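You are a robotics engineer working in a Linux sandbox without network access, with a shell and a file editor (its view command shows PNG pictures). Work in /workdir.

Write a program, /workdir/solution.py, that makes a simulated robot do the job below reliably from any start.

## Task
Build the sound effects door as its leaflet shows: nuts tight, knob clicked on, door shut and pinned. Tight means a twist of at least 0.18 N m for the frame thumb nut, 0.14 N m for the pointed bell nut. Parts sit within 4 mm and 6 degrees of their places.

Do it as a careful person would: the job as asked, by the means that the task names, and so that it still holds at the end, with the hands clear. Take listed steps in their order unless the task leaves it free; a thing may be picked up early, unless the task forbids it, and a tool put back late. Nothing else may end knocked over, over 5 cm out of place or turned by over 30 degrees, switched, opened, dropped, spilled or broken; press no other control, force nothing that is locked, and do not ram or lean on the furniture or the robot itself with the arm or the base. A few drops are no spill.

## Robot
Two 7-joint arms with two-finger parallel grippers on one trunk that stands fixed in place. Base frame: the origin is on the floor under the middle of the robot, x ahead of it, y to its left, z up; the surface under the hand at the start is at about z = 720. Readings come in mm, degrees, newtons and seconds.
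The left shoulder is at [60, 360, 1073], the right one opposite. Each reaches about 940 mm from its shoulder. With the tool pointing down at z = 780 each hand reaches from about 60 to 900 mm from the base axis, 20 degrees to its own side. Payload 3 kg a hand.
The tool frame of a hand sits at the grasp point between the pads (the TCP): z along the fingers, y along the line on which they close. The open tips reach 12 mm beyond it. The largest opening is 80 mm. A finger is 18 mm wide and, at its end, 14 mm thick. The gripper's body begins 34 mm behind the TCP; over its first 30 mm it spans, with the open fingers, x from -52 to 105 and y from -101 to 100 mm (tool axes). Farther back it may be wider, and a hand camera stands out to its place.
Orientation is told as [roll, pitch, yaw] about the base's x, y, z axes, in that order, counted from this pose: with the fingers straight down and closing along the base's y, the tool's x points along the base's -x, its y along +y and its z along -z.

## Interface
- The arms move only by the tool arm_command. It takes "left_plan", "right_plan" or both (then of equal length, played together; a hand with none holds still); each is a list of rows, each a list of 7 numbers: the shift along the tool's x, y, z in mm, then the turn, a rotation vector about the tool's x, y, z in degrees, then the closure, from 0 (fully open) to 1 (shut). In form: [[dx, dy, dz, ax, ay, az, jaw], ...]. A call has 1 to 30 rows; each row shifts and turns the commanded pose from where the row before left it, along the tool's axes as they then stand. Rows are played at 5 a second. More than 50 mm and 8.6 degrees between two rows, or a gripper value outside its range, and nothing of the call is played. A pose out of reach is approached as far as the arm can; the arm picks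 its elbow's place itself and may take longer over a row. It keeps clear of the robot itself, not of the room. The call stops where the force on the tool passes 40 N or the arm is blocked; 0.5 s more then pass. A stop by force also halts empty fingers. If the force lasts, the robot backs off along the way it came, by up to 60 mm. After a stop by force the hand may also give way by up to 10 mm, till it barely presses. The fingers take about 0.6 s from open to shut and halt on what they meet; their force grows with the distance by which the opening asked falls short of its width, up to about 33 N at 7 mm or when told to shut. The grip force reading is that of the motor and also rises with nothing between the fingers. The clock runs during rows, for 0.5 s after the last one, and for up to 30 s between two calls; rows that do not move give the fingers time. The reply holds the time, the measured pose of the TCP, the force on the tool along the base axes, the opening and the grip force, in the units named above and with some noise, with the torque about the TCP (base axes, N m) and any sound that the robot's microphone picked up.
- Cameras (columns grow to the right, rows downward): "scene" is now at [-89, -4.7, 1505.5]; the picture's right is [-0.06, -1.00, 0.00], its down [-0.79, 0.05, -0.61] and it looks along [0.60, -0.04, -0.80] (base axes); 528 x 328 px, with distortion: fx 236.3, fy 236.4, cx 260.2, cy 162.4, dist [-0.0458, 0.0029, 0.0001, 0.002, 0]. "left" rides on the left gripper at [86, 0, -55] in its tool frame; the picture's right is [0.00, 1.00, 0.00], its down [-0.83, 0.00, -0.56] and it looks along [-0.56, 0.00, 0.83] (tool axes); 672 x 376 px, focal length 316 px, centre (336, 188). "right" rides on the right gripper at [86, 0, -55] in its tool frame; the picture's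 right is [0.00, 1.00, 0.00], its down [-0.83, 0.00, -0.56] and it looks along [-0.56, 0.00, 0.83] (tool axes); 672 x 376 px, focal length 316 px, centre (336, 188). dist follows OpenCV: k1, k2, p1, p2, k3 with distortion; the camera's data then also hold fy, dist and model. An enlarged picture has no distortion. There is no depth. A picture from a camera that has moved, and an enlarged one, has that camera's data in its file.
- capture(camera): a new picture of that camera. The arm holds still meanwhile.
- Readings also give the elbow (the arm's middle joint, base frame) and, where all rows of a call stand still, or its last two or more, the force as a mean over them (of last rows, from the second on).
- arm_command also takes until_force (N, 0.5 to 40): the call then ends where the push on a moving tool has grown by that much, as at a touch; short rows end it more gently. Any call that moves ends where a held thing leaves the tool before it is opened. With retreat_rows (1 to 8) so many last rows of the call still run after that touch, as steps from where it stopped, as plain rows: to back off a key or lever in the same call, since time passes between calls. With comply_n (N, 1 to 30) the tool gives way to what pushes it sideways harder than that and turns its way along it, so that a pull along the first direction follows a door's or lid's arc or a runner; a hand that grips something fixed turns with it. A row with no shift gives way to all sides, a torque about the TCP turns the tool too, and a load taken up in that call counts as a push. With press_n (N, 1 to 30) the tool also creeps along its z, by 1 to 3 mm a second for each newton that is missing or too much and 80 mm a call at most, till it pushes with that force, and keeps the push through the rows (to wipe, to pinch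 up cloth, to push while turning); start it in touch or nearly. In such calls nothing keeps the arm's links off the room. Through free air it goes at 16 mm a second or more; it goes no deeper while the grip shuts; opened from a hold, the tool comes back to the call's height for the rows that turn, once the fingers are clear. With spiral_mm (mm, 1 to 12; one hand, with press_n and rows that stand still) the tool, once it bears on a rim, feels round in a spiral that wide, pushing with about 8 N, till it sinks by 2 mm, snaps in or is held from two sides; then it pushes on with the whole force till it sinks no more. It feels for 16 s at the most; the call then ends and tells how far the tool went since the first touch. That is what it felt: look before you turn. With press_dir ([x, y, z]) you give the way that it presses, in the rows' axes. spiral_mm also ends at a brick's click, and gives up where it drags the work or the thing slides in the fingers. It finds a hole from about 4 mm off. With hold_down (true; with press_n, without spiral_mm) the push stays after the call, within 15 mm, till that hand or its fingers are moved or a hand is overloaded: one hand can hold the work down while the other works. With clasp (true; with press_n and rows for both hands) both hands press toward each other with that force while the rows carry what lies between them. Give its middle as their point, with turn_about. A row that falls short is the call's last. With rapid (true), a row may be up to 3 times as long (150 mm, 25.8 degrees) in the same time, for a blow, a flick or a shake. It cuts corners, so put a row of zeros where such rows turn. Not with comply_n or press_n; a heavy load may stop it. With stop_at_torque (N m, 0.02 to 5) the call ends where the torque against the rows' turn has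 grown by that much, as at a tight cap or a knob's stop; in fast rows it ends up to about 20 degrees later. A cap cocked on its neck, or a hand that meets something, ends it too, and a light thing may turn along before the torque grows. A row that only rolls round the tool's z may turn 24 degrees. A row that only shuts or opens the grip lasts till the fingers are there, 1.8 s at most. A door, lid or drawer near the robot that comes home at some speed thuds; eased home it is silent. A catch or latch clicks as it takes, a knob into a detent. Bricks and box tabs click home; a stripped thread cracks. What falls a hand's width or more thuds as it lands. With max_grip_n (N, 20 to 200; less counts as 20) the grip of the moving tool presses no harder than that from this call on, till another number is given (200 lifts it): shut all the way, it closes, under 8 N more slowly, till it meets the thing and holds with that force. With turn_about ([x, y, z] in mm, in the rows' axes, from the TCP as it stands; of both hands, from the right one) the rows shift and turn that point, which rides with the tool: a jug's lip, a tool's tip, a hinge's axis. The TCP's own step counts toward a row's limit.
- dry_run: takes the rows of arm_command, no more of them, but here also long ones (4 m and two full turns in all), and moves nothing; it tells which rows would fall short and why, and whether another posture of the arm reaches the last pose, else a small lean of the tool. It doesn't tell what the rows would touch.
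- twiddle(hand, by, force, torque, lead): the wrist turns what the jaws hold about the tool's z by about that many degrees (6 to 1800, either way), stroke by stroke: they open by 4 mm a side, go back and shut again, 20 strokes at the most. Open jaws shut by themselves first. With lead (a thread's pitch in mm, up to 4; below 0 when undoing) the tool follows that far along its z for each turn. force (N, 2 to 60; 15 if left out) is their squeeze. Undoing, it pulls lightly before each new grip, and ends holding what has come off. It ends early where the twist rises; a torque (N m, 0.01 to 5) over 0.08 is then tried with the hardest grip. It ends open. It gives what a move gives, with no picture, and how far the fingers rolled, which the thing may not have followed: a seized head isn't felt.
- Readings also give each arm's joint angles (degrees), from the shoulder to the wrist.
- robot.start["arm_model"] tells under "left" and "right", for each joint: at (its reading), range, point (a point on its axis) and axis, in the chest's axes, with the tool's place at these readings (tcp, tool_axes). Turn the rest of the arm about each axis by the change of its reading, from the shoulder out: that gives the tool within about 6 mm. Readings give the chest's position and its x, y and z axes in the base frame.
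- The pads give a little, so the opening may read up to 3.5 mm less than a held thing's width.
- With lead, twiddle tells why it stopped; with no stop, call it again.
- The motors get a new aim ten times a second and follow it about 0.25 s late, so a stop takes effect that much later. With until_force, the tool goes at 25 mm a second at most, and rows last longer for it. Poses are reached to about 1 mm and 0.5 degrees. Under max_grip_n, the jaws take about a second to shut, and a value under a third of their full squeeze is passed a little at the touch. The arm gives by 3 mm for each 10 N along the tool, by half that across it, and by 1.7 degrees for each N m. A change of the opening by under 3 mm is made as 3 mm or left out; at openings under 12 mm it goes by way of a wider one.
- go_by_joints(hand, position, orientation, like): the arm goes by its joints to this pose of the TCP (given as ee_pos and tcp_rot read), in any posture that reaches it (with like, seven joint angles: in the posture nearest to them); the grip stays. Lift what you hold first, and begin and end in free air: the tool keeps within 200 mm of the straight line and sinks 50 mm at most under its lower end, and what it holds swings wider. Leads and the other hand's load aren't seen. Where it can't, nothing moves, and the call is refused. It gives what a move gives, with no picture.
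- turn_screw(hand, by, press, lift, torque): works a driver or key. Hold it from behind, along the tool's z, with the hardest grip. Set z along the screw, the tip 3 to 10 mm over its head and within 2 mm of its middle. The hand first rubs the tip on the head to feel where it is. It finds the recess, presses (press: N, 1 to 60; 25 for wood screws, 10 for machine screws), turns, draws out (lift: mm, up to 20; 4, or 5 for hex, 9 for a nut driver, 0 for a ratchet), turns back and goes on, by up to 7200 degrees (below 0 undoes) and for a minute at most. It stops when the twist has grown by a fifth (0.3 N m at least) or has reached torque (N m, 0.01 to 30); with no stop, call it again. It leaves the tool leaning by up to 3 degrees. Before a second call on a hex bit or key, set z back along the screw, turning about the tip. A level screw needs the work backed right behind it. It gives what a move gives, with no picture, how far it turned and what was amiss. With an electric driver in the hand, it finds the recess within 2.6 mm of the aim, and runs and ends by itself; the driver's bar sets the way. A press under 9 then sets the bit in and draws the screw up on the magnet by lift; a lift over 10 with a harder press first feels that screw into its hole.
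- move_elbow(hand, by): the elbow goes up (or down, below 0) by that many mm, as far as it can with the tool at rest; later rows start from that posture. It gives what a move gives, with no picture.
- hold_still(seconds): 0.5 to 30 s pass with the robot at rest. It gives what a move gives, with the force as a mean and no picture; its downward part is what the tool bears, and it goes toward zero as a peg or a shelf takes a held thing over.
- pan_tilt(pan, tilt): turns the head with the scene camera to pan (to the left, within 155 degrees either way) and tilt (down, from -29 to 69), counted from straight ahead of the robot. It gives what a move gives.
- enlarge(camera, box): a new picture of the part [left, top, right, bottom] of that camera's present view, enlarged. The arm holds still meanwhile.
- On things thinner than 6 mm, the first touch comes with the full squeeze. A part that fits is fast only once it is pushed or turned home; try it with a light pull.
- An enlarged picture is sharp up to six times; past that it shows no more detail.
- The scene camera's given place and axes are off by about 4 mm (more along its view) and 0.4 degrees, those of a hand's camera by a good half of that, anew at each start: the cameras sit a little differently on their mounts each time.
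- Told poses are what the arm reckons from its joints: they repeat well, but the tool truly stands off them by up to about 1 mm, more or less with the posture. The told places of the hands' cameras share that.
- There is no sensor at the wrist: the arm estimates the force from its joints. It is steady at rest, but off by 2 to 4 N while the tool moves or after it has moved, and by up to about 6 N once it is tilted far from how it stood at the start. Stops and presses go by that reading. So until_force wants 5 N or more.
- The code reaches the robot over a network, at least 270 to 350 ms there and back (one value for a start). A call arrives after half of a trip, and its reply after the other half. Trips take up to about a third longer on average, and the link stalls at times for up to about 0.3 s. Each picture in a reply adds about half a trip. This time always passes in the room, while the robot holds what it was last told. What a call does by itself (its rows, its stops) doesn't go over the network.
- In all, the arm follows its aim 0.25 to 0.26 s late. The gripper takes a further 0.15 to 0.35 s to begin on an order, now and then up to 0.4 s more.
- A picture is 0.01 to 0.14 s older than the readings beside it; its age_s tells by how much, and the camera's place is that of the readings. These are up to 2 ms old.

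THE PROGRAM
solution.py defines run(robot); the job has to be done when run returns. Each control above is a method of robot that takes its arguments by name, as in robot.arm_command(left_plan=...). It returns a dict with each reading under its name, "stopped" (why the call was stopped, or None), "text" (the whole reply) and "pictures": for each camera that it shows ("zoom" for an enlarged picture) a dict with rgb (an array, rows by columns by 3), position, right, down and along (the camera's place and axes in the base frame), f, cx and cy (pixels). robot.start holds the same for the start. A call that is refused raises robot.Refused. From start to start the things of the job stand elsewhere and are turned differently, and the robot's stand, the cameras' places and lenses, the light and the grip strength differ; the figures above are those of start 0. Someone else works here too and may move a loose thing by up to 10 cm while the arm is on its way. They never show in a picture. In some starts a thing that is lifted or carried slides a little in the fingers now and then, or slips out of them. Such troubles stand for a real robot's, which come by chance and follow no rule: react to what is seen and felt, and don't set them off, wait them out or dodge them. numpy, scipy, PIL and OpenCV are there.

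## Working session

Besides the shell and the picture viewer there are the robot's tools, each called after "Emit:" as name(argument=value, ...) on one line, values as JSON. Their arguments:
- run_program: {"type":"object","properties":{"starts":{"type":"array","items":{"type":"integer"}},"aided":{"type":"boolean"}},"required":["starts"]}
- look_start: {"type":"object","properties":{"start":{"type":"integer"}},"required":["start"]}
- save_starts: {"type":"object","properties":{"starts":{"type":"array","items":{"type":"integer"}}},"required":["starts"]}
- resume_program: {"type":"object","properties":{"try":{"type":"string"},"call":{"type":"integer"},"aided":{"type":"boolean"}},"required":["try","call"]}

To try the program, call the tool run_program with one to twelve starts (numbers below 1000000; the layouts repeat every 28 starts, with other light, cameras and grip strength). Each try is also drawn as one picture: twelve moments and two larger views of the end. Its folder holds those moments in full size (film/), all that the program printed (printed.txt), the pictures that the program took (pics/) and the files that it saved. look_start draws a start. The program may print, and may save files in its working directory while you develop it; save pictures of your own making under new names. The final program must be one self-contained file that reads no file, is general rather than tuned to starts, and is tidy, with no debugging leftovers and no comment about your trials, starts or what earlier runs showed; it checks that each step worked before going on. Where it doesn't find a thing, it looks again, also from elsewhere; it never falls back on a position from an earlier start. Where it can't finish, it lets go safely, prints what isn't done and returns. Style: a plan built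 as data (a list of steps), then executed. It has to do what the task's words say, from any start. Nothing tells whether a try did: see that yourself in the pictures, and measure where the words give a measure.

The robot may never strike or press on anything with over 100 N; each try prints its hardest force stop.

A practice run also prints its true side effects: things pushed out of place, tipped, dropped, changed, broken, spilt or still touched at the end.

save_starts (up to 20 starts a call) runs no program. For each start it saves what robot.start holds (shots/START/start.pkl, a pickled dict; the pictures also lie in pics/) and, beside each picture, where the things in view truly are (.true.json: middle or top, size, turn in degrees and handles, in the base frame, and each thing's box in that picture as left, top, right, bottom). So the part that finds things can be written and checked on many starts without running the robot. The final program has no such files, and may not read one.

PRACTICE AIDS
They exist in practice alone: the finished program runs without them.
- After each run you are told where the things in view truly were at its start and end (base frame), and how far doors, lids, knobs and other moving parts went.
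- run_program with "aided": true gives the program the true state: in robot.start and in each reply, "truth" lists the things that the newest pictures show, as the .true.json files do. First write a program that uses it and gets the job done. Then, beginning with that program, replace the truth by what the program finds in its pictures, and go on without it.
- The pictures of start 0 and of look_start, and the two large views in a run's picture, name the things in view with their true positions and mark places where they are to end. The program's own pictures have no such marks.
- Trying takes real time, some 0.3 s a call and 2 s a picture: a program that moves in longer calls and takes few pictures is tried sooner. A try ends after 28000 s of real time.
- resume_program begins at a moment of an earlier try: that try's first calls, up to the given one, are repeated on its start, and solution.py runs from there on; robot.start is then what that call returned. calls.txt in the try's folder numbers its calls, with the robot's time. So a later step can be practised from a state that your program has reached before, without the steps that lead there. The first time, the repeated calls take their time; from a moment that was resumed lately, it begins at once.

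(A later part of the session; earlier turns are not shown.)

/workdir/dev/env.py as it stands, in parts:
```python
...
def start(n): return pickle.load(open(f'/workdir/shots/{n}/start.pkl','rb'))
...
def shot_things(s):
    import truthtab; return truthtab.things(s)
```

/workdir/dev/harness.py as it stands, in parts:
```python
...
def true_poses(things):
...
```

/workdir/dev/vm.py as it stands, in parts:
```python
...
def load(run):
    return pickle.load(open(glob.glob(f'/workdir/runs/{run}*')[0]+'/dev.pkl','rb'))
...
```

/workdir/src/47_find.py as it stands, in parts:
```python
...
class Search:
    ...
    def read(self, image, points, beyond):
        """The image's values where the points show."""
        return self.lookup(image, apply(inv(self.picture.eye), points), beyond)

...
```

```bash
cd /workdir && cat src/80_skills.py src/90_plan.py dev/harness.py dev/a1.py
```

```text
# ---------------------------------------------------------------- handling parts


def look_at(cell, arm, part):
    """Measures a part with a hand's camera, and tells whether it is where it was thought to be."""
    picture = arm.capture()
    closer = cell.enlarge(picture, part.points().mean(axis=0), 80) if part.kind in ROUND else []
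    return not cell.measure([picture] + closer, [part])


def close_on(arm, part, grip):
    tool = part.pose @ grip.tool
    arm.glide(tool @ shift(0, 0, -25))
    arm.glide(tool, 4, until_force=7)
    arm.set_opening(0)
    if not grip.width - 5 < arm.opening < grip.width + 2:
        raise Trouble(f"the {arm.side} hand has not got the {part.name}")
    arm.load, arm.in_hand = part, inv(grip.tool)


def let_go(arm, grip):
    arm.load = None
    arm.set_opening(grip.opening)
    arm.glide(arm.pose @ shift(0, 0, -STAND_OFF), 10)


def check_hold(cell, arm):
    if not look_at(cell, arm, arm.load):
        raise Trouble(f"the {arm.load.name} is not seen in the {arm.side} hand")


def pick_up(cell, part, stand):
    arm = stand.arm
    arm.other.park()
    arm.set_opening(stand.grip.opening)
    arm.travel(stand.postures[0])
    part.spin(stand.symmetry)
    if not look_at(cell, arm, part):
        raise Trouble(f"the {part.name} is not where it was")
    close_on(arm, part, stand.grip)
    arm.glide(shift(0, 0, LIFT) @ arm.pose, 8)
    check_hold(cell, arm)


def hand_over(cell, part, giver, taker, postures):
    giving, taking, spin = postures
    taker.arm.park()
    giver.arm.travel(giving[1])
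    check_hold(cell, giver.arm)
    taker.arm.set_opening(taker.grip.opening)
    taker.arm.travel(taking[0])
    giver.arm.in_hand = giver.arm.in_hand @ spin
    part.spin(spin)
    if not look_at(cell, taker.arm, part):
        raise Trouble(f"the {taker.arm.side} hand does not see the {part.name}")
    close_on(taker.arm, part, taker.grip)
    let_go(giver.arm, giver.grip)
    giver.arm.park()
    check_hold(cell, taker.arm)


def fetch(cell, part, way):
    """Brings a part into the last hand of a way, and returns that stand."""
    pick_up(cell, part, way.stands[0])
    for giver, taker, postures in zip(way.stands, way.stands[1:], way.meetings):
        hand_over(cell, part, giver, taker, postures)
    return way.stands[-1]


def move_to_better_spot(cell, step):
    part = cell[step.part]
    way, pose = way_to_better_spot(cell, step)
    if not way:
        raise Trouble(f"no way is found to bring the {part.name} within reach")
    spot = pose @ inv(part.rest)
    stand = fetch(cell, part, way)
    arm = stand.arm
    arm.travel(stand.postures[2])
    check_hold(cell, arm)
    tool = pose @ stand.symmetry @ inv(arm.in_hand)
    arm.glide(shift(0, 0, 8) @ tool)
    arm.line(shift(0, 0, -2) @ tool, 1.5, until_force=5)
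    let_go(arm, stand.grip)
    part.pose, part.rest = pose @ stand.symmetry, inv(spot) @ pose @ stand.symmetry
    if not look_at(cell, arm, part):
        raise Trouble(f"the {part.name} has not stayed where it was put")


# ---------------------------------------------------------------- fitting parts


class Fitting:
    """The work on one step, from the moment when a hand holds its part."""

    def __init__(self, cell, step, stand):
        self.cell, self.step, self.stand = cell, step, stand
        self.arm, self.part = stand.arm, cell[step.part]

    def tool(self, height, aside=(0, 0, 0)):
        """The tool's pose with the part so high over its seat."""
        over = shift(np.add(aside, height * Z))
        return self.step.seat(self.cell) @ over @ self.stand.symmetry @ inv(self.arm.in_hand)

    def height(self):
        return apply(inv(self.step.seat(self.cell)), self.part.pose[:3, 3])[2]

    def pictures(self, arm, closely=True):
        picture = arm.capture()
        marks = apply(self.part.pose, self.step.marks) if closely else ()
        return [picture] + [closer for mark in marks for closer in self.cell.enlarge(picture, mark, 75)]

    def measure(self, pictures):
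        """Measures the part and all that is built."""
        things = [self.part] + [thing for thing in self.cell.built() if thing is not self.part]
        unseen = self.cell.measure(pictures, things, needed=[self.part, self.cell[self.step.host]])
        if unseen:
            raise Trouble(f"the {unseen[0].name} is not where it should be")

    def look(self, closely=True):
        self.measure(self.pictures(self.arm, closely) + self.pictures(self.arm.other, closely))

    def hover(self):
        """Brings the part to just over its place and measures it there."""
        watcher, posts = self.arm.other, watch_posts(self.cell, self.step, self.stand)
        self.arm.travel(self.stand.postures[0])
        watcher.travel(posts[-1])
        self.look(closely=False)
        self.arm.glide(self.tool(self.step.depth + HOVER, self.step.lead_in))
        self.arm.glide(self.tool(self.step.depth + HOVER), 8)
        pictures = self.pictures(self.arm)
        for posture in posts[::-1]:
            watcher.travel(posture)
            pictures += self.pictures(watcher)
        self.measure(pictures)

    def enter(self, down_to, force):
        self.arm.glide(self.tool(self.step.depth + 3), 3)
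        print("  miss", fmt(apply(inv(self.step.seat(self.cell)) @ self.part.pose, self.step.marks).ravel()))
        return self.arm.line(self.tool(down_to), 2, until_force=force)

    def release(self):
        self.part.fitted_by = self.step
        let_go(self.arm, self.stand.grip)

    def lower(self):
        self.enter(self.step.drop or -2.5, 12)
        print("  height", self.height())
        if self.height() > self.step.drop + 2.5:
            raise Trouble(f"the {self.part.name} does not go in")
        self.release()
        self.part.pose = self.step.seat(self.cell) @ self.stand.symmetry

    def hang(self):
        self.enter(-2, 12)
        if self.height() > 2.5:
            raise Trouble("the door does not go onto its pintles")
        self.arm.line(self.cell["hinge post"].pose @ shift(PINTLE) @ shift(-KNUCKLE) @ inv(self.arm.in_hand), 2)
        self.release()

    def click(self):
        """Squeezes the knob home between its hand and the other hand's fingertips behind the door."""
        worker, backer, seat = self.arm, self.arm.other, self.step.seat(self.cell)
        push, behind = -seat[:3, 2], apply(seat, -DOOR_BACK * Z)
        postures = backing(self.cell, backer, behind, push, worker.berth(self.stand.postures))
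        backer.set_opening(0)
        backer.travel(postures[0])
        backer.glide(shift(-8.5 * push) @ backer.tool(postures[1]), 5)
        self.enter(2, 8)
        if self.height() > 5:
            raise Trouble("the knob does not go onto its spindle")
        aims, before = {arm: arm.pose[:3, 3] for arm in (worker, backer)}, worker.reading("ft_force")
        moves, heard = {worker: 1.2 * push, backer: -1.0 * push}, None
        while not heard and (before - worker.reading("ft_force")) @ push < 34 and self.height() > -10:
            heard = self.cell.nudge(moves).get("heard")
            aims = {arm: aims[arm] + moves[arm] for arm in aims}
            print(fmt([self.height(), (before - worker.reading("ft_force")) @ push, backer.reading("ft_force") @ push, (backer.pose[:3, 3] - behind) @ push]))
        self.cell.nudge({arm: ((arm.pose[:3, 3] - aims[arm]) @ push + 3 * (arm is backer)) * push for arm in aims}, 3)
        backer.glide(backer.tool(postures[0]))
        if not heard:
            raise Trouble("the knob does not click")
        self.release()

    def bolt(self):
        """Sets the pin into the hasp, leads the hasp over the latch and lets the pin drop through both."""
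        self.enter(PIN_SHANK - 6.5, 8)
        if self.height() > PIN_SHANK - 4.5:
            raise Trouble("the pin does not go into the hasp")
        door = self.cell["door"]
        door.pose = door_seat(self.cell, 0)
        latch = apply(self.cell["latch post"].pose, LATCH_EYE)
        aside = apply(inv(self.step.seat(self.cell)), latch) * (1, 1, 0)
        self.arm.line(self.tool(PIN_SHANK - 7.5, aside), 1.5, until_force=8)
        self.arm.line(self.tool(self.step.drop, aside), 2, until_force=8)
        if self.height() > self.step.drop + 2:
            raise Trouble("the pin does not go into the latch")
        self.release()
        self.part.pose = self.step.seat(self.cell) @ self.stand.symmetry

    def screw(self):
        self.enter(2, 6)
        print("  height", self.height())
        self.part.fitted_by, self.arm.load = self.step, None
        self.arm.other.park()
        for _ in range(4):
            reply = self.cell.call("twiddle", hand=self.arm.side, by=1080, torque=0.25 if self.part.kind == 'thumb nut' else 0.2, lead=1.0)
            self.arm.jaw = 1 - self.arm.opening / 80
            pictures = self.pictures(self.arm)
            print([(t["centre"], t["yaw"], t["foot_top_z"]) for t in self.cell.robot.nuts[-1:] + [self.cell.robot.truth["pointed bell nut"]] if t["centre"][2] > 800])
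            if reply["stopped"]:
                break
        self.release()
        self.part.pose = self.step.seat(self.cell) @ self.stand.symmetry


def fit_part(cell, step):
    way = way_to_fit(cell, step)
    if not way.stands:
        move_to_better_spot(cell, step)
        way = way_to_fit(cell, step)
    fitting = Fitting(cell, step, fetch(cell, cell[step.part], way))
    fitting.hover()
    step.drive(fitting)
    fitting.look()
    fitting.arm.other.park()


def calibrate(cell, arm):
    """Finds how a hand's camera sits on its mount, from the hand's fingers and two views of the plinth."""
    plinth, mount = cell["plinth"], Unknown(np.eye(4), (3, 3, 3, 0.3, 0.3, 0.3))
    chain, views, earlier = cell.chain(plinth, {}, arm.side), [], []
    arm.other.park()
    arm.set_opening(80)
    for _ in range(2):
        eyes = [aim(plinth.pose[:3, 3], side, 60, 260) for side in range(0, 360, 30)]
        costs = [sum(2 * max(eye[:2, 2] @ other[:2, 2], 0) / 0.25 for other in earlier) for eye in eyes]
        posture = viewpoint(cell, arm, eyes, costs, arm.other.berth())
        arm.travel(posture)
        picture = arm.capture()
        earlier.append(picture.eye)
        error = Unknown(np.eye(4), np.divide(STANCE_ERROR, 2))
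        views.append((picture, [picture.stance, error, LENS, mount], picture.blockers, [(plinth.shape, chain)]))
    for side in (46, -46):
        for finger in cell.enlarge(picture, apply(picture.stance, (0, side, 3)), 30):
            views.append((finger, [LENS, mount], [], [(open_fingers(), [np.eye(4)])]))
    fit(views[2:], [], reaches=(5, 3, 1.5, 0.7))
    fit(views, [], reaches=(5, 2.5, 1.2, 0.7))
    arm.lens, plinth.pose = LENS @ mount.pose, chain_pose(chain)


# ---------------------------------------------------------------- the plan


@dataclass(eq=False)
class Step:
    """One part to be fitted. It goes in along its own -z."""
    part: str
    host: str                       # what it is fitted to
    seat: object                    # its final pose, as a function of the cell
    depth: float                    # how far it goes in from the first contact
    marks: tuple                    # its points that make that contact
    drive: object = Fitting.lower   # how it is taken home
    tilt: float = 120               # how far the tool may lean from the part's axis
    lead_in: tuple = (0, 0, 35)     # from where it comes to hover over its seat
    drop: float = 0                 # how far short of its seat it may be let go
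    pivot: tuple = (0, 0, 0)        # round which point it has play once it is in
    play: tuple = (0.5, 0.5, 1.5, 1, 1, 0.01)


def on(host, pose):
    return lambda cell: cell[host].pose @ pose


def door_seat(cell, ajar=2):
    return cell["hinge post"].pose @ shift(PINTLE) @ turn(Z, -ajar) @ shift(-KNUCKLE)


def lintel_seat(cell):
    left, right = (apply(cell[post].pose, POST_HEIGHT * Z) for post in ("hinge post", "latch post"))
    return shift((left + right) / 2) @ turn(Z, azimuth(right - left))


def post_step(part, x):
    return Step(part, "plinth", on("plinth", shift(x, SOCKET_Y, 0)), TENON_LENGTH, ((0, 0, -TENON_LENGTH),),
                play=(0.3, 0.3, 1.5, 0.7, 0.7, 1))


def nut_step(part, post):
    return Step(part, post, on(post, shift(0, 0, POST_HEIGHT + LINTEL_HEIGHT)),
                STUD_TOP - POST_HEIGHT - LINTEL_HEIGHT, ((0, 0, 0),), Fitting.screw, tilt=0)


PLAN = [
    post_step("hinge post", -SOCKET_X),
    post_step("latch post", SOCKET_X),
    Step("door", "hinge post", door_seat, 20.2, (KNUCKLE, KNUCKLE + HINGE_SPACING * Z), Fitting.hang, lead_in=(0, -50, 0),
         pivot=KNUCKLE, play=(0.4, 0.4, 1.5, 0.4, 0.4, 4)),
    Step("knob", "door", on("door", SPINDLE), 9.3, ((0, 0, 0),), Fitting.click, tilt=60),
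    Step("pin", "door", on("door", shift(HASP_EYE - PIN_SHANK * Z)), PIN_SHANK, ((0, 0, 0),), Fitting.bolt, tilt=90,
         lead_in=(0, 0, 20), drop=9, pivot=(0, 0, PIN_SHANK), play=(0.5, 0.5, 1.5, 3, 3, 0.01)),
    Step("lintel", "plinth", lintel_seat, STUD_TOP - POST_HEIGHT, ((-SOCKET_X, 0, 0), (SOCKET_X, 0, 0)),
         tilt=20, play=(1, 1, 1.5, 0.5, 0.5, 0.5)),
    nut_step("first nut", "hinge post"),
    nut_step("second nut", "latch post"),
    Step("dome", "lintel", on("lintel", shift(0, 0, DOME_SEAT)), BELL_STUD_TOP - DOME_SEAT, ((0, 0, 0),), tilt=45),
    Step("bell nut", "lintel", on("lintel", shift(0, 0, DOME_SEAT + DOME_HEIGHT)), BELL_STUD_TOP - DOME_SEAT - DOME_HEIGHT, ((0, 0, 0),), Fitting.screw, tilt=0),
]


# ======== development harness
import pickle, time, zlib, base64, os, traceback
np.set_printoptions(precision=2,suppress=True,linewidth=170)
RESUME=None
class Logged:
    def __init__(s,robot,n=0):
        s._r=robot; s.start=robot.start; s.Refused=robot.Refused; s.log=[]; s.n=n; s.truth={}; s.clock=0; s.note(robot.start)
    def note(s,r):
        s.clock=r.get('clock',s.clock)
        for t in r.get('truth') or []:
            k=t['name']
            if k=='frame thumb nut':
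                s.nuts=[q for q in getattr(s,'nuts',[]) if np.linalg.norm(np.subtract(q['centre'],t['centre']))>20]+[t]
            s.truth[k]=t
    def __getattr__(s,n):
        if n=='nuts': raise AttributeError(n)
        def f(**kw):
            s.n+=1
            try: r=getattr(s._r,n)(**kw)
            except s._r.Refused as e:
                print(f'  [{s.n}] REFUSED {n}: {e}'); raise
            s.log.append((s.n,n,kw,{k:v for k,v in r.items() if k not in('pictures','truth')})); s.note(r)
            extra=[l for l in r.get('text','').split('\n') if not l.startswith(('left_','right_','clock','chest','head pan','left joints allow','right joints allow'))]
            if n not in('capture','enlarge') and (extra or r.get('stopped') or 'until_force' in kw):
                h='left' if 'left_plan' in kw or kw.get('hand')=='left' else 'right'
                if extra or r.get('stopped') or np.linalg.norm(r[h+'_ft_force'])>5: print(f'  [{s.n}] {n} {h} F={r[h+"_ft_force"]} z={r[h+"_ee_pos"][2]} stopped={(r.get("stopped") or "")[:70]}',*[e for e in extra if str(r.get('stopped')) not in e])
            return r
        return f
TRUE={'door plinth':'plinth','hinge post':'hinge post','latch post':'latch post','small door':'door','lintel':'lintel','bell dome':'dome','locking pin':'pin','china door knob':'knob','frame thumb nut':'nut','pointed bell nut':'bell nut','slotted door rest':'door rest','door leaflet':'leaflet','pin block':'pin block'}
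def true_poses(things):
    out={}
    for t in things:
        n=TRUE.get(t['name'])
        if n is None: continue
        x,y,z=t['centre']; T=shift(x,y,720)@turn(Z,t['yaw'])
        if n=='nut': n='second nut' if 'first nut' in out else 'first nut'
        if n=='door': T=T@shift(-2.2,11,0)
        out[n]=T@LAID_OUT['thumb nut' if n.endswith('t nut') or n.endswith('d nut') else n]
    return out
def hull_bare(cell):
    from scipy.spatial import Delaunay
    D=Delaunay(np.vstack([t.points()[::10,:2] for t in cell.known()]))
    cell.bare=lambda p:D.find_simplex(p[...,:2])>=0
def wtxt(w): return '>'.join(f'{s.arm.side[0]}{s.grip.tilt:.0f}'+(f'@{s.grip.tool[2,3]:.0f}' if s.grip.tool[2,3]>40 or s.grip.tool[2,3]<0 else '') for s in (w.stands if w.meetings else w.stands[:1]))+f' {w.cost:.1f}'
def get_state(c):
    return dict(things={n:(t.pose,t.rest,t.fitted_by and PLAN.index(t.fitted_by)) for n,t in c.things.items()},
                arms=[(a.jaw,a.lens,a.load and a.load.name,a.in_hand) for a in c.arms],
                readings={k:v for k,v in c.readings.items() if k not in('pictures','truth','text')},n=c.robot.n,
                extra={k:v for k,v in c.__dict__.items() if k not in('robot','readings','arms','things','bare','shares')})
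def set_state(c,S):
    for n,(p,r,k) in S['things'].items(): t=c[n]; t.pose,t.rest,t.fitted_by=p,r,None if k is None else PLAN[k]
    for a,(j,l,n,h) in zip(c.arms,S['arms']): a.jaw,a.lens,a.load,a.in_hand=j,l,n and c[n],h
    c.__dict__.update(S.get('extra',{}))
def pack(p):
    d={k:v for k,v in p.__dict__.items() if k not in('_smooth','rgb') and not k.startswith('_')}; d['jpg']=cv2.imencode('.jpg',p.rgb,[1,96])[1]; return d
def unpack(d):
    p=Picture.__new__(Picture); p.__dict__.update(d); p.rgb=cv2.imdecode(d['jpg'],1); p._smooth={}; return p
def fmt(d): return '['+' '.join('%.1f'%x for x in d)+']'
MEAS=[]; STATES={}
def instrument():
    g=globals(); last={}; old=Cell.measure
    def measure(c,pictures,things,*a,**k):
        S=get_state(c); before=[t.pose for t in things]; hb=[c.holder(t) and c.holder(t).in_hand for t in things]; t0=time.process_time()
        r=old(c,pictures,things,*a,**k); last['s']=c.shares
        MEAS.append(dict(state=S,after=get_state(c),pictures=[pack(p) for p in pictures],things=[t.name for t in things],shares=last['s']))
        msg=[]
        for t,b,h,s in zip(things,before,hb,last['s']):
            d=twist(c.holder(t).in_hand@inv(h)) if h is not None else twist(inv(b)@t.pose)
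            msg.append(f'{t.name}{"*" if h is not None else ""} {s:.2f}'+(' '+fmt(d) if np.abs(d).max()>.45 and (t is things[0] or t.name=='plinth') else ''))
        print(f'  [{c.robot.n}] m{len(MEAS)-1} {pictures[0].camera[0]}{len(pictures)}',' | '.join(msg),'UNSEEN' if r else '')
        return r
    Cell.measure=measure; old_fetch=fetch
    def fetch2(c,part,way): print(f'  fetch {part.name} {wtxt(way)}'); return old_fetch(c,part,way)
    g['fetch']=fetch2; old_travel=Arm.travel
    def travel(a,goal,*x,**k):
        old_travel(a,goal,*x,**k)
        cl=a.cell.room().clearance(a.link_solids(a.joints),60)[0]
        if cl<35: print('  links clear',cl.round(),'dev',(a.joints-goal).round())
    Arm.travel=travel
def open_cell(robot):
    instrument()
    if RESUME:
        S=pickle.loads(zlib.decompress(base64.b64decode(RESUME))); r=Logged(robot,S['n']); r.start={**S['readings'],**robot.start,'arm_model':S['readings']['arm_model']}
        c=Cell(r); set_state(c,S); return c
    return Cell(Logged(robot))
def mark(c,label):
    STATES[label]=get_state(c); print(f'== {label} call {c.robot.n} t={c.robot.clock:.0f} cpu={time.process_time():.0f}')
def dump(c):
    pickle.dump(dict(meas=MEAS,states=STATES,log=c.robot.log),open('dev.pkl','wb'))
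def report(c,st):
    p=c[st.part]; d=twist(inv(st.seat(c))@p.pose); t=c.robot.truth.get({v:k for k,v in TRUE.items()}.get(p.name,'frame thumb nut'))
    print('  seat error',d.round(1),'truth',t and (t['centre'],t['yaw'],t['tilt'],t['foot_top_z']))
LAST=10
def relocate(c):
    T=true_poses([t for k,t in c.robot.truth.items() if k!='frame thumb nut'])
    for n,P in T.items():
        t=c[n]
        if not t.fitted_by and not c.holder(t) and np.linalg.norm(P[:3,3]-t.pose[:3,3])>6: print('  moved',n); t.pose=P; t.rest=LAID_OUT[t.kind]
    for t in (c['first nut'],c['second nut']):
        if not t.fitted_by and not c.holder(t):
            q=c.robot.nuts[-1]['centre']
            o=c['first nut'] if t is c['second nut'] else c['second nut']
            if 6<np.linalg.norm(q[:2]-t.pose[:2,3])<110 and np.linalg.norm(q[:2]-o.pose[:2,3])>6: t.pose=on_table(q[0],q[1],0); t.rest=np.eye(4); print('  moved',t.name)
def again(c,f,st):
    for k in range(2):
        try: return f(c,st)
        except Trouble as e:
            if 'not where it was' not in str(e) or k: raise
            relocate(c)
def run(robot):
    c=open_cell(robot)
    try:
        if not RESUME:
            for n,T in true_poses(robot.start['truth']).items(): c[n].pose=T
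            hull_bare(c)
            for arm in c.arms[::-1]: calibrate(c,arm); print(arm.side,twist(inv(LENS)@arm.lens))
            for st in PLAN:
                with foreseeing(c,st): w=way_to_fit(c,st)
                if w.cost>GOOD_ENOUGH: mark(c,'move '+st.part); again(c,move_to_better_spot,st)
        else: hull_bare(c)
        for st in PLAN[:LAST]:
            if c[st.part].fitted_by: continue
            mark(c,st.part); again(c,fit_part,st); report(c,st)
        mark(c,'end')
    except Exception: print(traceback.format_exc(-3)); mark(c,'fail')
    finally: dump(c)
```

```bash
cd /workdir && cat dev/env.py dev/ed.py dev/p1.py dev/resume.py dev/lg.py dev/vm.py && python3 - <<'E'
exec(open('/workdir/dev/env.py').read())
for s in range(28):
    T=true_poses(shot_things(s)); 
    st=pickle.load(open(f'shots/{s}/start.pkl','rb'))
    p=T['plinth'][:2,3]
    print(s,st['head pan, tilt'],p.round(),'leaflet',np.linalg.norm(T['leaflet'][:2,3]-p).round() if 'leaflet' in T else None,'far',max(np.linalg.norm(P[:2,3]-p).round() for P in T.values()))
E
```

```text
import sys,glob,pickle,time; sys.path.append('/workdir')
for _f in sorted(glob.glob('/workdir/src/*.py')): exec(compile(open(_f).read(),_f,'exec'))
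np.set_printoptions(precision=2,suppress=True,linewidth=170)
from pk import sheet
_s=open('/workdir/dev/dims.py').read(); exec(_s[_s.index('def overlay'):])
def start(n): return pickle.load(open(f'/workdir/shots/{n}/start.pkl','rb'))
exec(open('/workdir/dev/harness.py').read())
def repic(d):
    p=Picture.__new__(Picture); p.__dict__.update(d); p._smooth={}; return p
def shot_things(s):
    import truthtab; return truthtab.things(s)
def sub(f,a,b,n=1):
    import glob
    f=glob.glob(f'/workdir/src/{f}*')[0] if f[0].isdigit() else '/workdir/'+f
    s=open(f).read(); assert a in s,(f,a); assert n==0 or s.count(a)==1,(f,a,s.count(a)); open(f,'w').write(s.replace(a,b))
def between(f,a,b,new):
    import glob
    f=glob.glob(f'/workdir/src/{f}*')[0] if f[0].isdigit() else '/workdir/'+f
    s=open(f).read(); i=s.index(a); j=s.index(b,i) if b else len(s); open(f,'w').write(s[:i]+new+s[j:])
exec(open('/workdir/dev/env.py').read())
class Fake:
    def __init__(s,n): s.start=start(n)
for n in map(int,sys.argv[1:]):
    c=Cell(Fake(n))
    for name,T in true_poses(shot_things(n)).items(): c[name].pose=T
    hull_bare(c); out=[];t=time.process_time(); mv=[]
    for st in PLAN:
        part=c[st.part]
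        if part.pose is None: continue
        with foreseeing(c,st): w=way_to_fit(c,st)
        if w.cost>GOOD_ENOUGH:
            w2,pose=way_to_better_spot(c,st)
            mv.append(f'[{st.part} {w.cost:.1f}: '+(wtxt(w2)+f' to {pose[:2,3].round()}]' if w2 else 'NONE]'))
            if w2: part.pose=pose
    for st in PLAN:
        part=c[st.part]
        if part.pose is None: continue
        out.append(wtxt(way_to_fit(c,st)))
        part.pose=st.seat(c); part.fitted_by=st
    print(f'{n:2d}',' | '.join(out),'\n     ',*mv,'%.0fs'%(time.process_time()-t),flush=True)
import sys,pickle,zlib,base64,glob
d=glob.glob(f'/workdir/runs/{sys.argv[1]}*')[0]; S=pickle.load(open(d+'/dev.pkl','rb'))['states'][sys.argv[2]]
open('/workdir/solution.py','a').write(f'\nRESUME={base64.b64encode(zlib.compress(pickle.dumps(S)))!r}\n'); print(d.split('/')[-1],'call',S['n'])
import pickle,glob,sys
d=pickle.load(open(glob.glob(f'/workdir/runs/{sys.argv[1]}*')[0]+'/dev.pkl','rb'))
lo,hi=int(sys.argv[2]),int(sys.argv[3]) if len(sys.argv)>3 else 10**6
for n,c,kw,r in d['log']:
    if lo<=n<=hi and c not in('capture','enlarge'):
        for h in 'left','right':
            if h+'_plan' in kw or kw.get('hand')==h:
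                print(n,c[:7],h[0],len(kw.get(h+'_plan',[])),r.get('clock'),*[r.get(h+'_'+k) for k in('ee_pos','tcp_rot','grip_width','grip_force','ft_force','ft_torque')],{k:v for k,v in kw.items() if not k.endswith('plan') and k not in('hand','like','position','orientation')} or '')
# python3 dev/vm.py RUN m1 m2 ... : overlay before (red) / after (green)
exec(open('/workdir/dev/env.py').read())
class Fake:
    def __init__(s): s.start=start(0); s.n=0
def load(run):
    return pickle.load(open(glob.glob(f'/workdir/runs/{run}*')[0]+'/dev.pkl','rb'))
def cell_at(S):
    f=Fake(); f.start={**f.start,**S['readings']}; c=Cell(f); set_state(c,S); return c
def draw(im,p,c,names,col):
    solids=[s for t in c.known() for s in t.solids()]+p.blockers
    for n in names:
        t=c[n]
        if t.pose is None: continue
        pts,_,w=t.shape.contour(apply(inv(t.pose),p.eye[:3,3])); pts=apply(t.pose,pts)
        pts=pts[~hidden(pts,p.eye[:3,3],solids)]
        for u,v in p.project(pts)[::2]:
            if 0<=u<im.shape[1]-1 and 0<=v<im.shape[0]-1: im[int(round(v)),int(round(u))]=col
def show(D,ids,out='v/a.png',cols=2,scale=1,only=None):
    I={}
    for i in ids:
        m=D['meas'][i]; a,b=cell_at(m['state']),cell_at(m['after'])
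        for k,d in enumerate(m['pictures']):
            if only and k not in only: continue
            p=unpack(d); im=p.rgb.copy(); draw(im,p,a,m['things'],(255,0,0)); draw(im,p,b,m['things'],(0,255,0)); I[f'm{i}.{k} {p.camera}']=dict(rgb=im)
    sheet(I,list(I),out,cols,True,scale)
if __name__=='__main__':
    show(load(sys.argv[1]),[int(x) for x in sys.argv[2:]])
0 [-3.5, 52.7] [622. -24.] leaflet 323.0 far 340.0
1 [12.7, 50.1] [669. 280.] leaflet None far 359.0
2 [5.9, 48.6] [676. 172.] leaflet 341.0 far 341.0
3 [6.0, 50.6] [608. 166.] leaflet 385.0 far 385.0
4 [13.9, 49.4] [672. 184.] leaflet None far 313.0
5 [7.8, 52.6] [621. 153.] leaflet 337.0 far 337.0
6 [-1.0, 51.4] [643.  84.] leaflet 341.0 far 341.0
7 [-0.3, 50.4] [610. 106.] leaflet 375.0 far 375.0
8 [-23.3, 48.1] [ 591. -337.] leaflet 309.0 far 309.0
9 [2.1, 50.7] [615. 107.] leaflet 386.0 far 386.0
10 [-9.8, 52.6] [574.   0.] leaflet 387.0 far 387.0
11 [11.1, 50.9] [642. 215.] leaflet None far 309.0
12 [2.6, 49.5] [738.  28.] leaflet None far 298.0
13 [5.9, 51.6] [605. 102.] leaflet 378.0 far 378.0
14 [9.8, 51.0] [622. 147.] leaflet 361.0 far 361.0
15 [-0.2, 49.4] [680.  40.] leaflet 305.0 far 305.0
16 [5.4, 50.9] [631. 137.] leaflet 331.0 far 331.0
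17 [-0.6, 51.7] [641.  94.] leaflet None far 293.0
18 [5.7, 50.3] [625. 143.] leaflet 354.0 far 354.0
19 [-1.6, 50.9] [660. 119.] leaflet None far 304.0
20 [-7.6, 50.7] [633.  -2.] leaflet None far 311.0
21 [11.5, 51.1] [639. 163.] leaflet None far 357.0
22 [3.0, 50.7] [633. 104.] leaflet None far 304.0
23 [4.9, 52.9] [634. 101.] leaflet 337.0 far 343.0
24 [5.6, 51.3] [591. 208.] leaflet 364.0 far 364.0
25 [7.7, 52.0] [649. 155.] leaflet 317.0 far 347.0
26 [-4.6, 50.9] [616. -34.] leaflet None far 284.0
27 [0.7, 49.2] [635.  56.] leaflet 323.0 far 352.0
```

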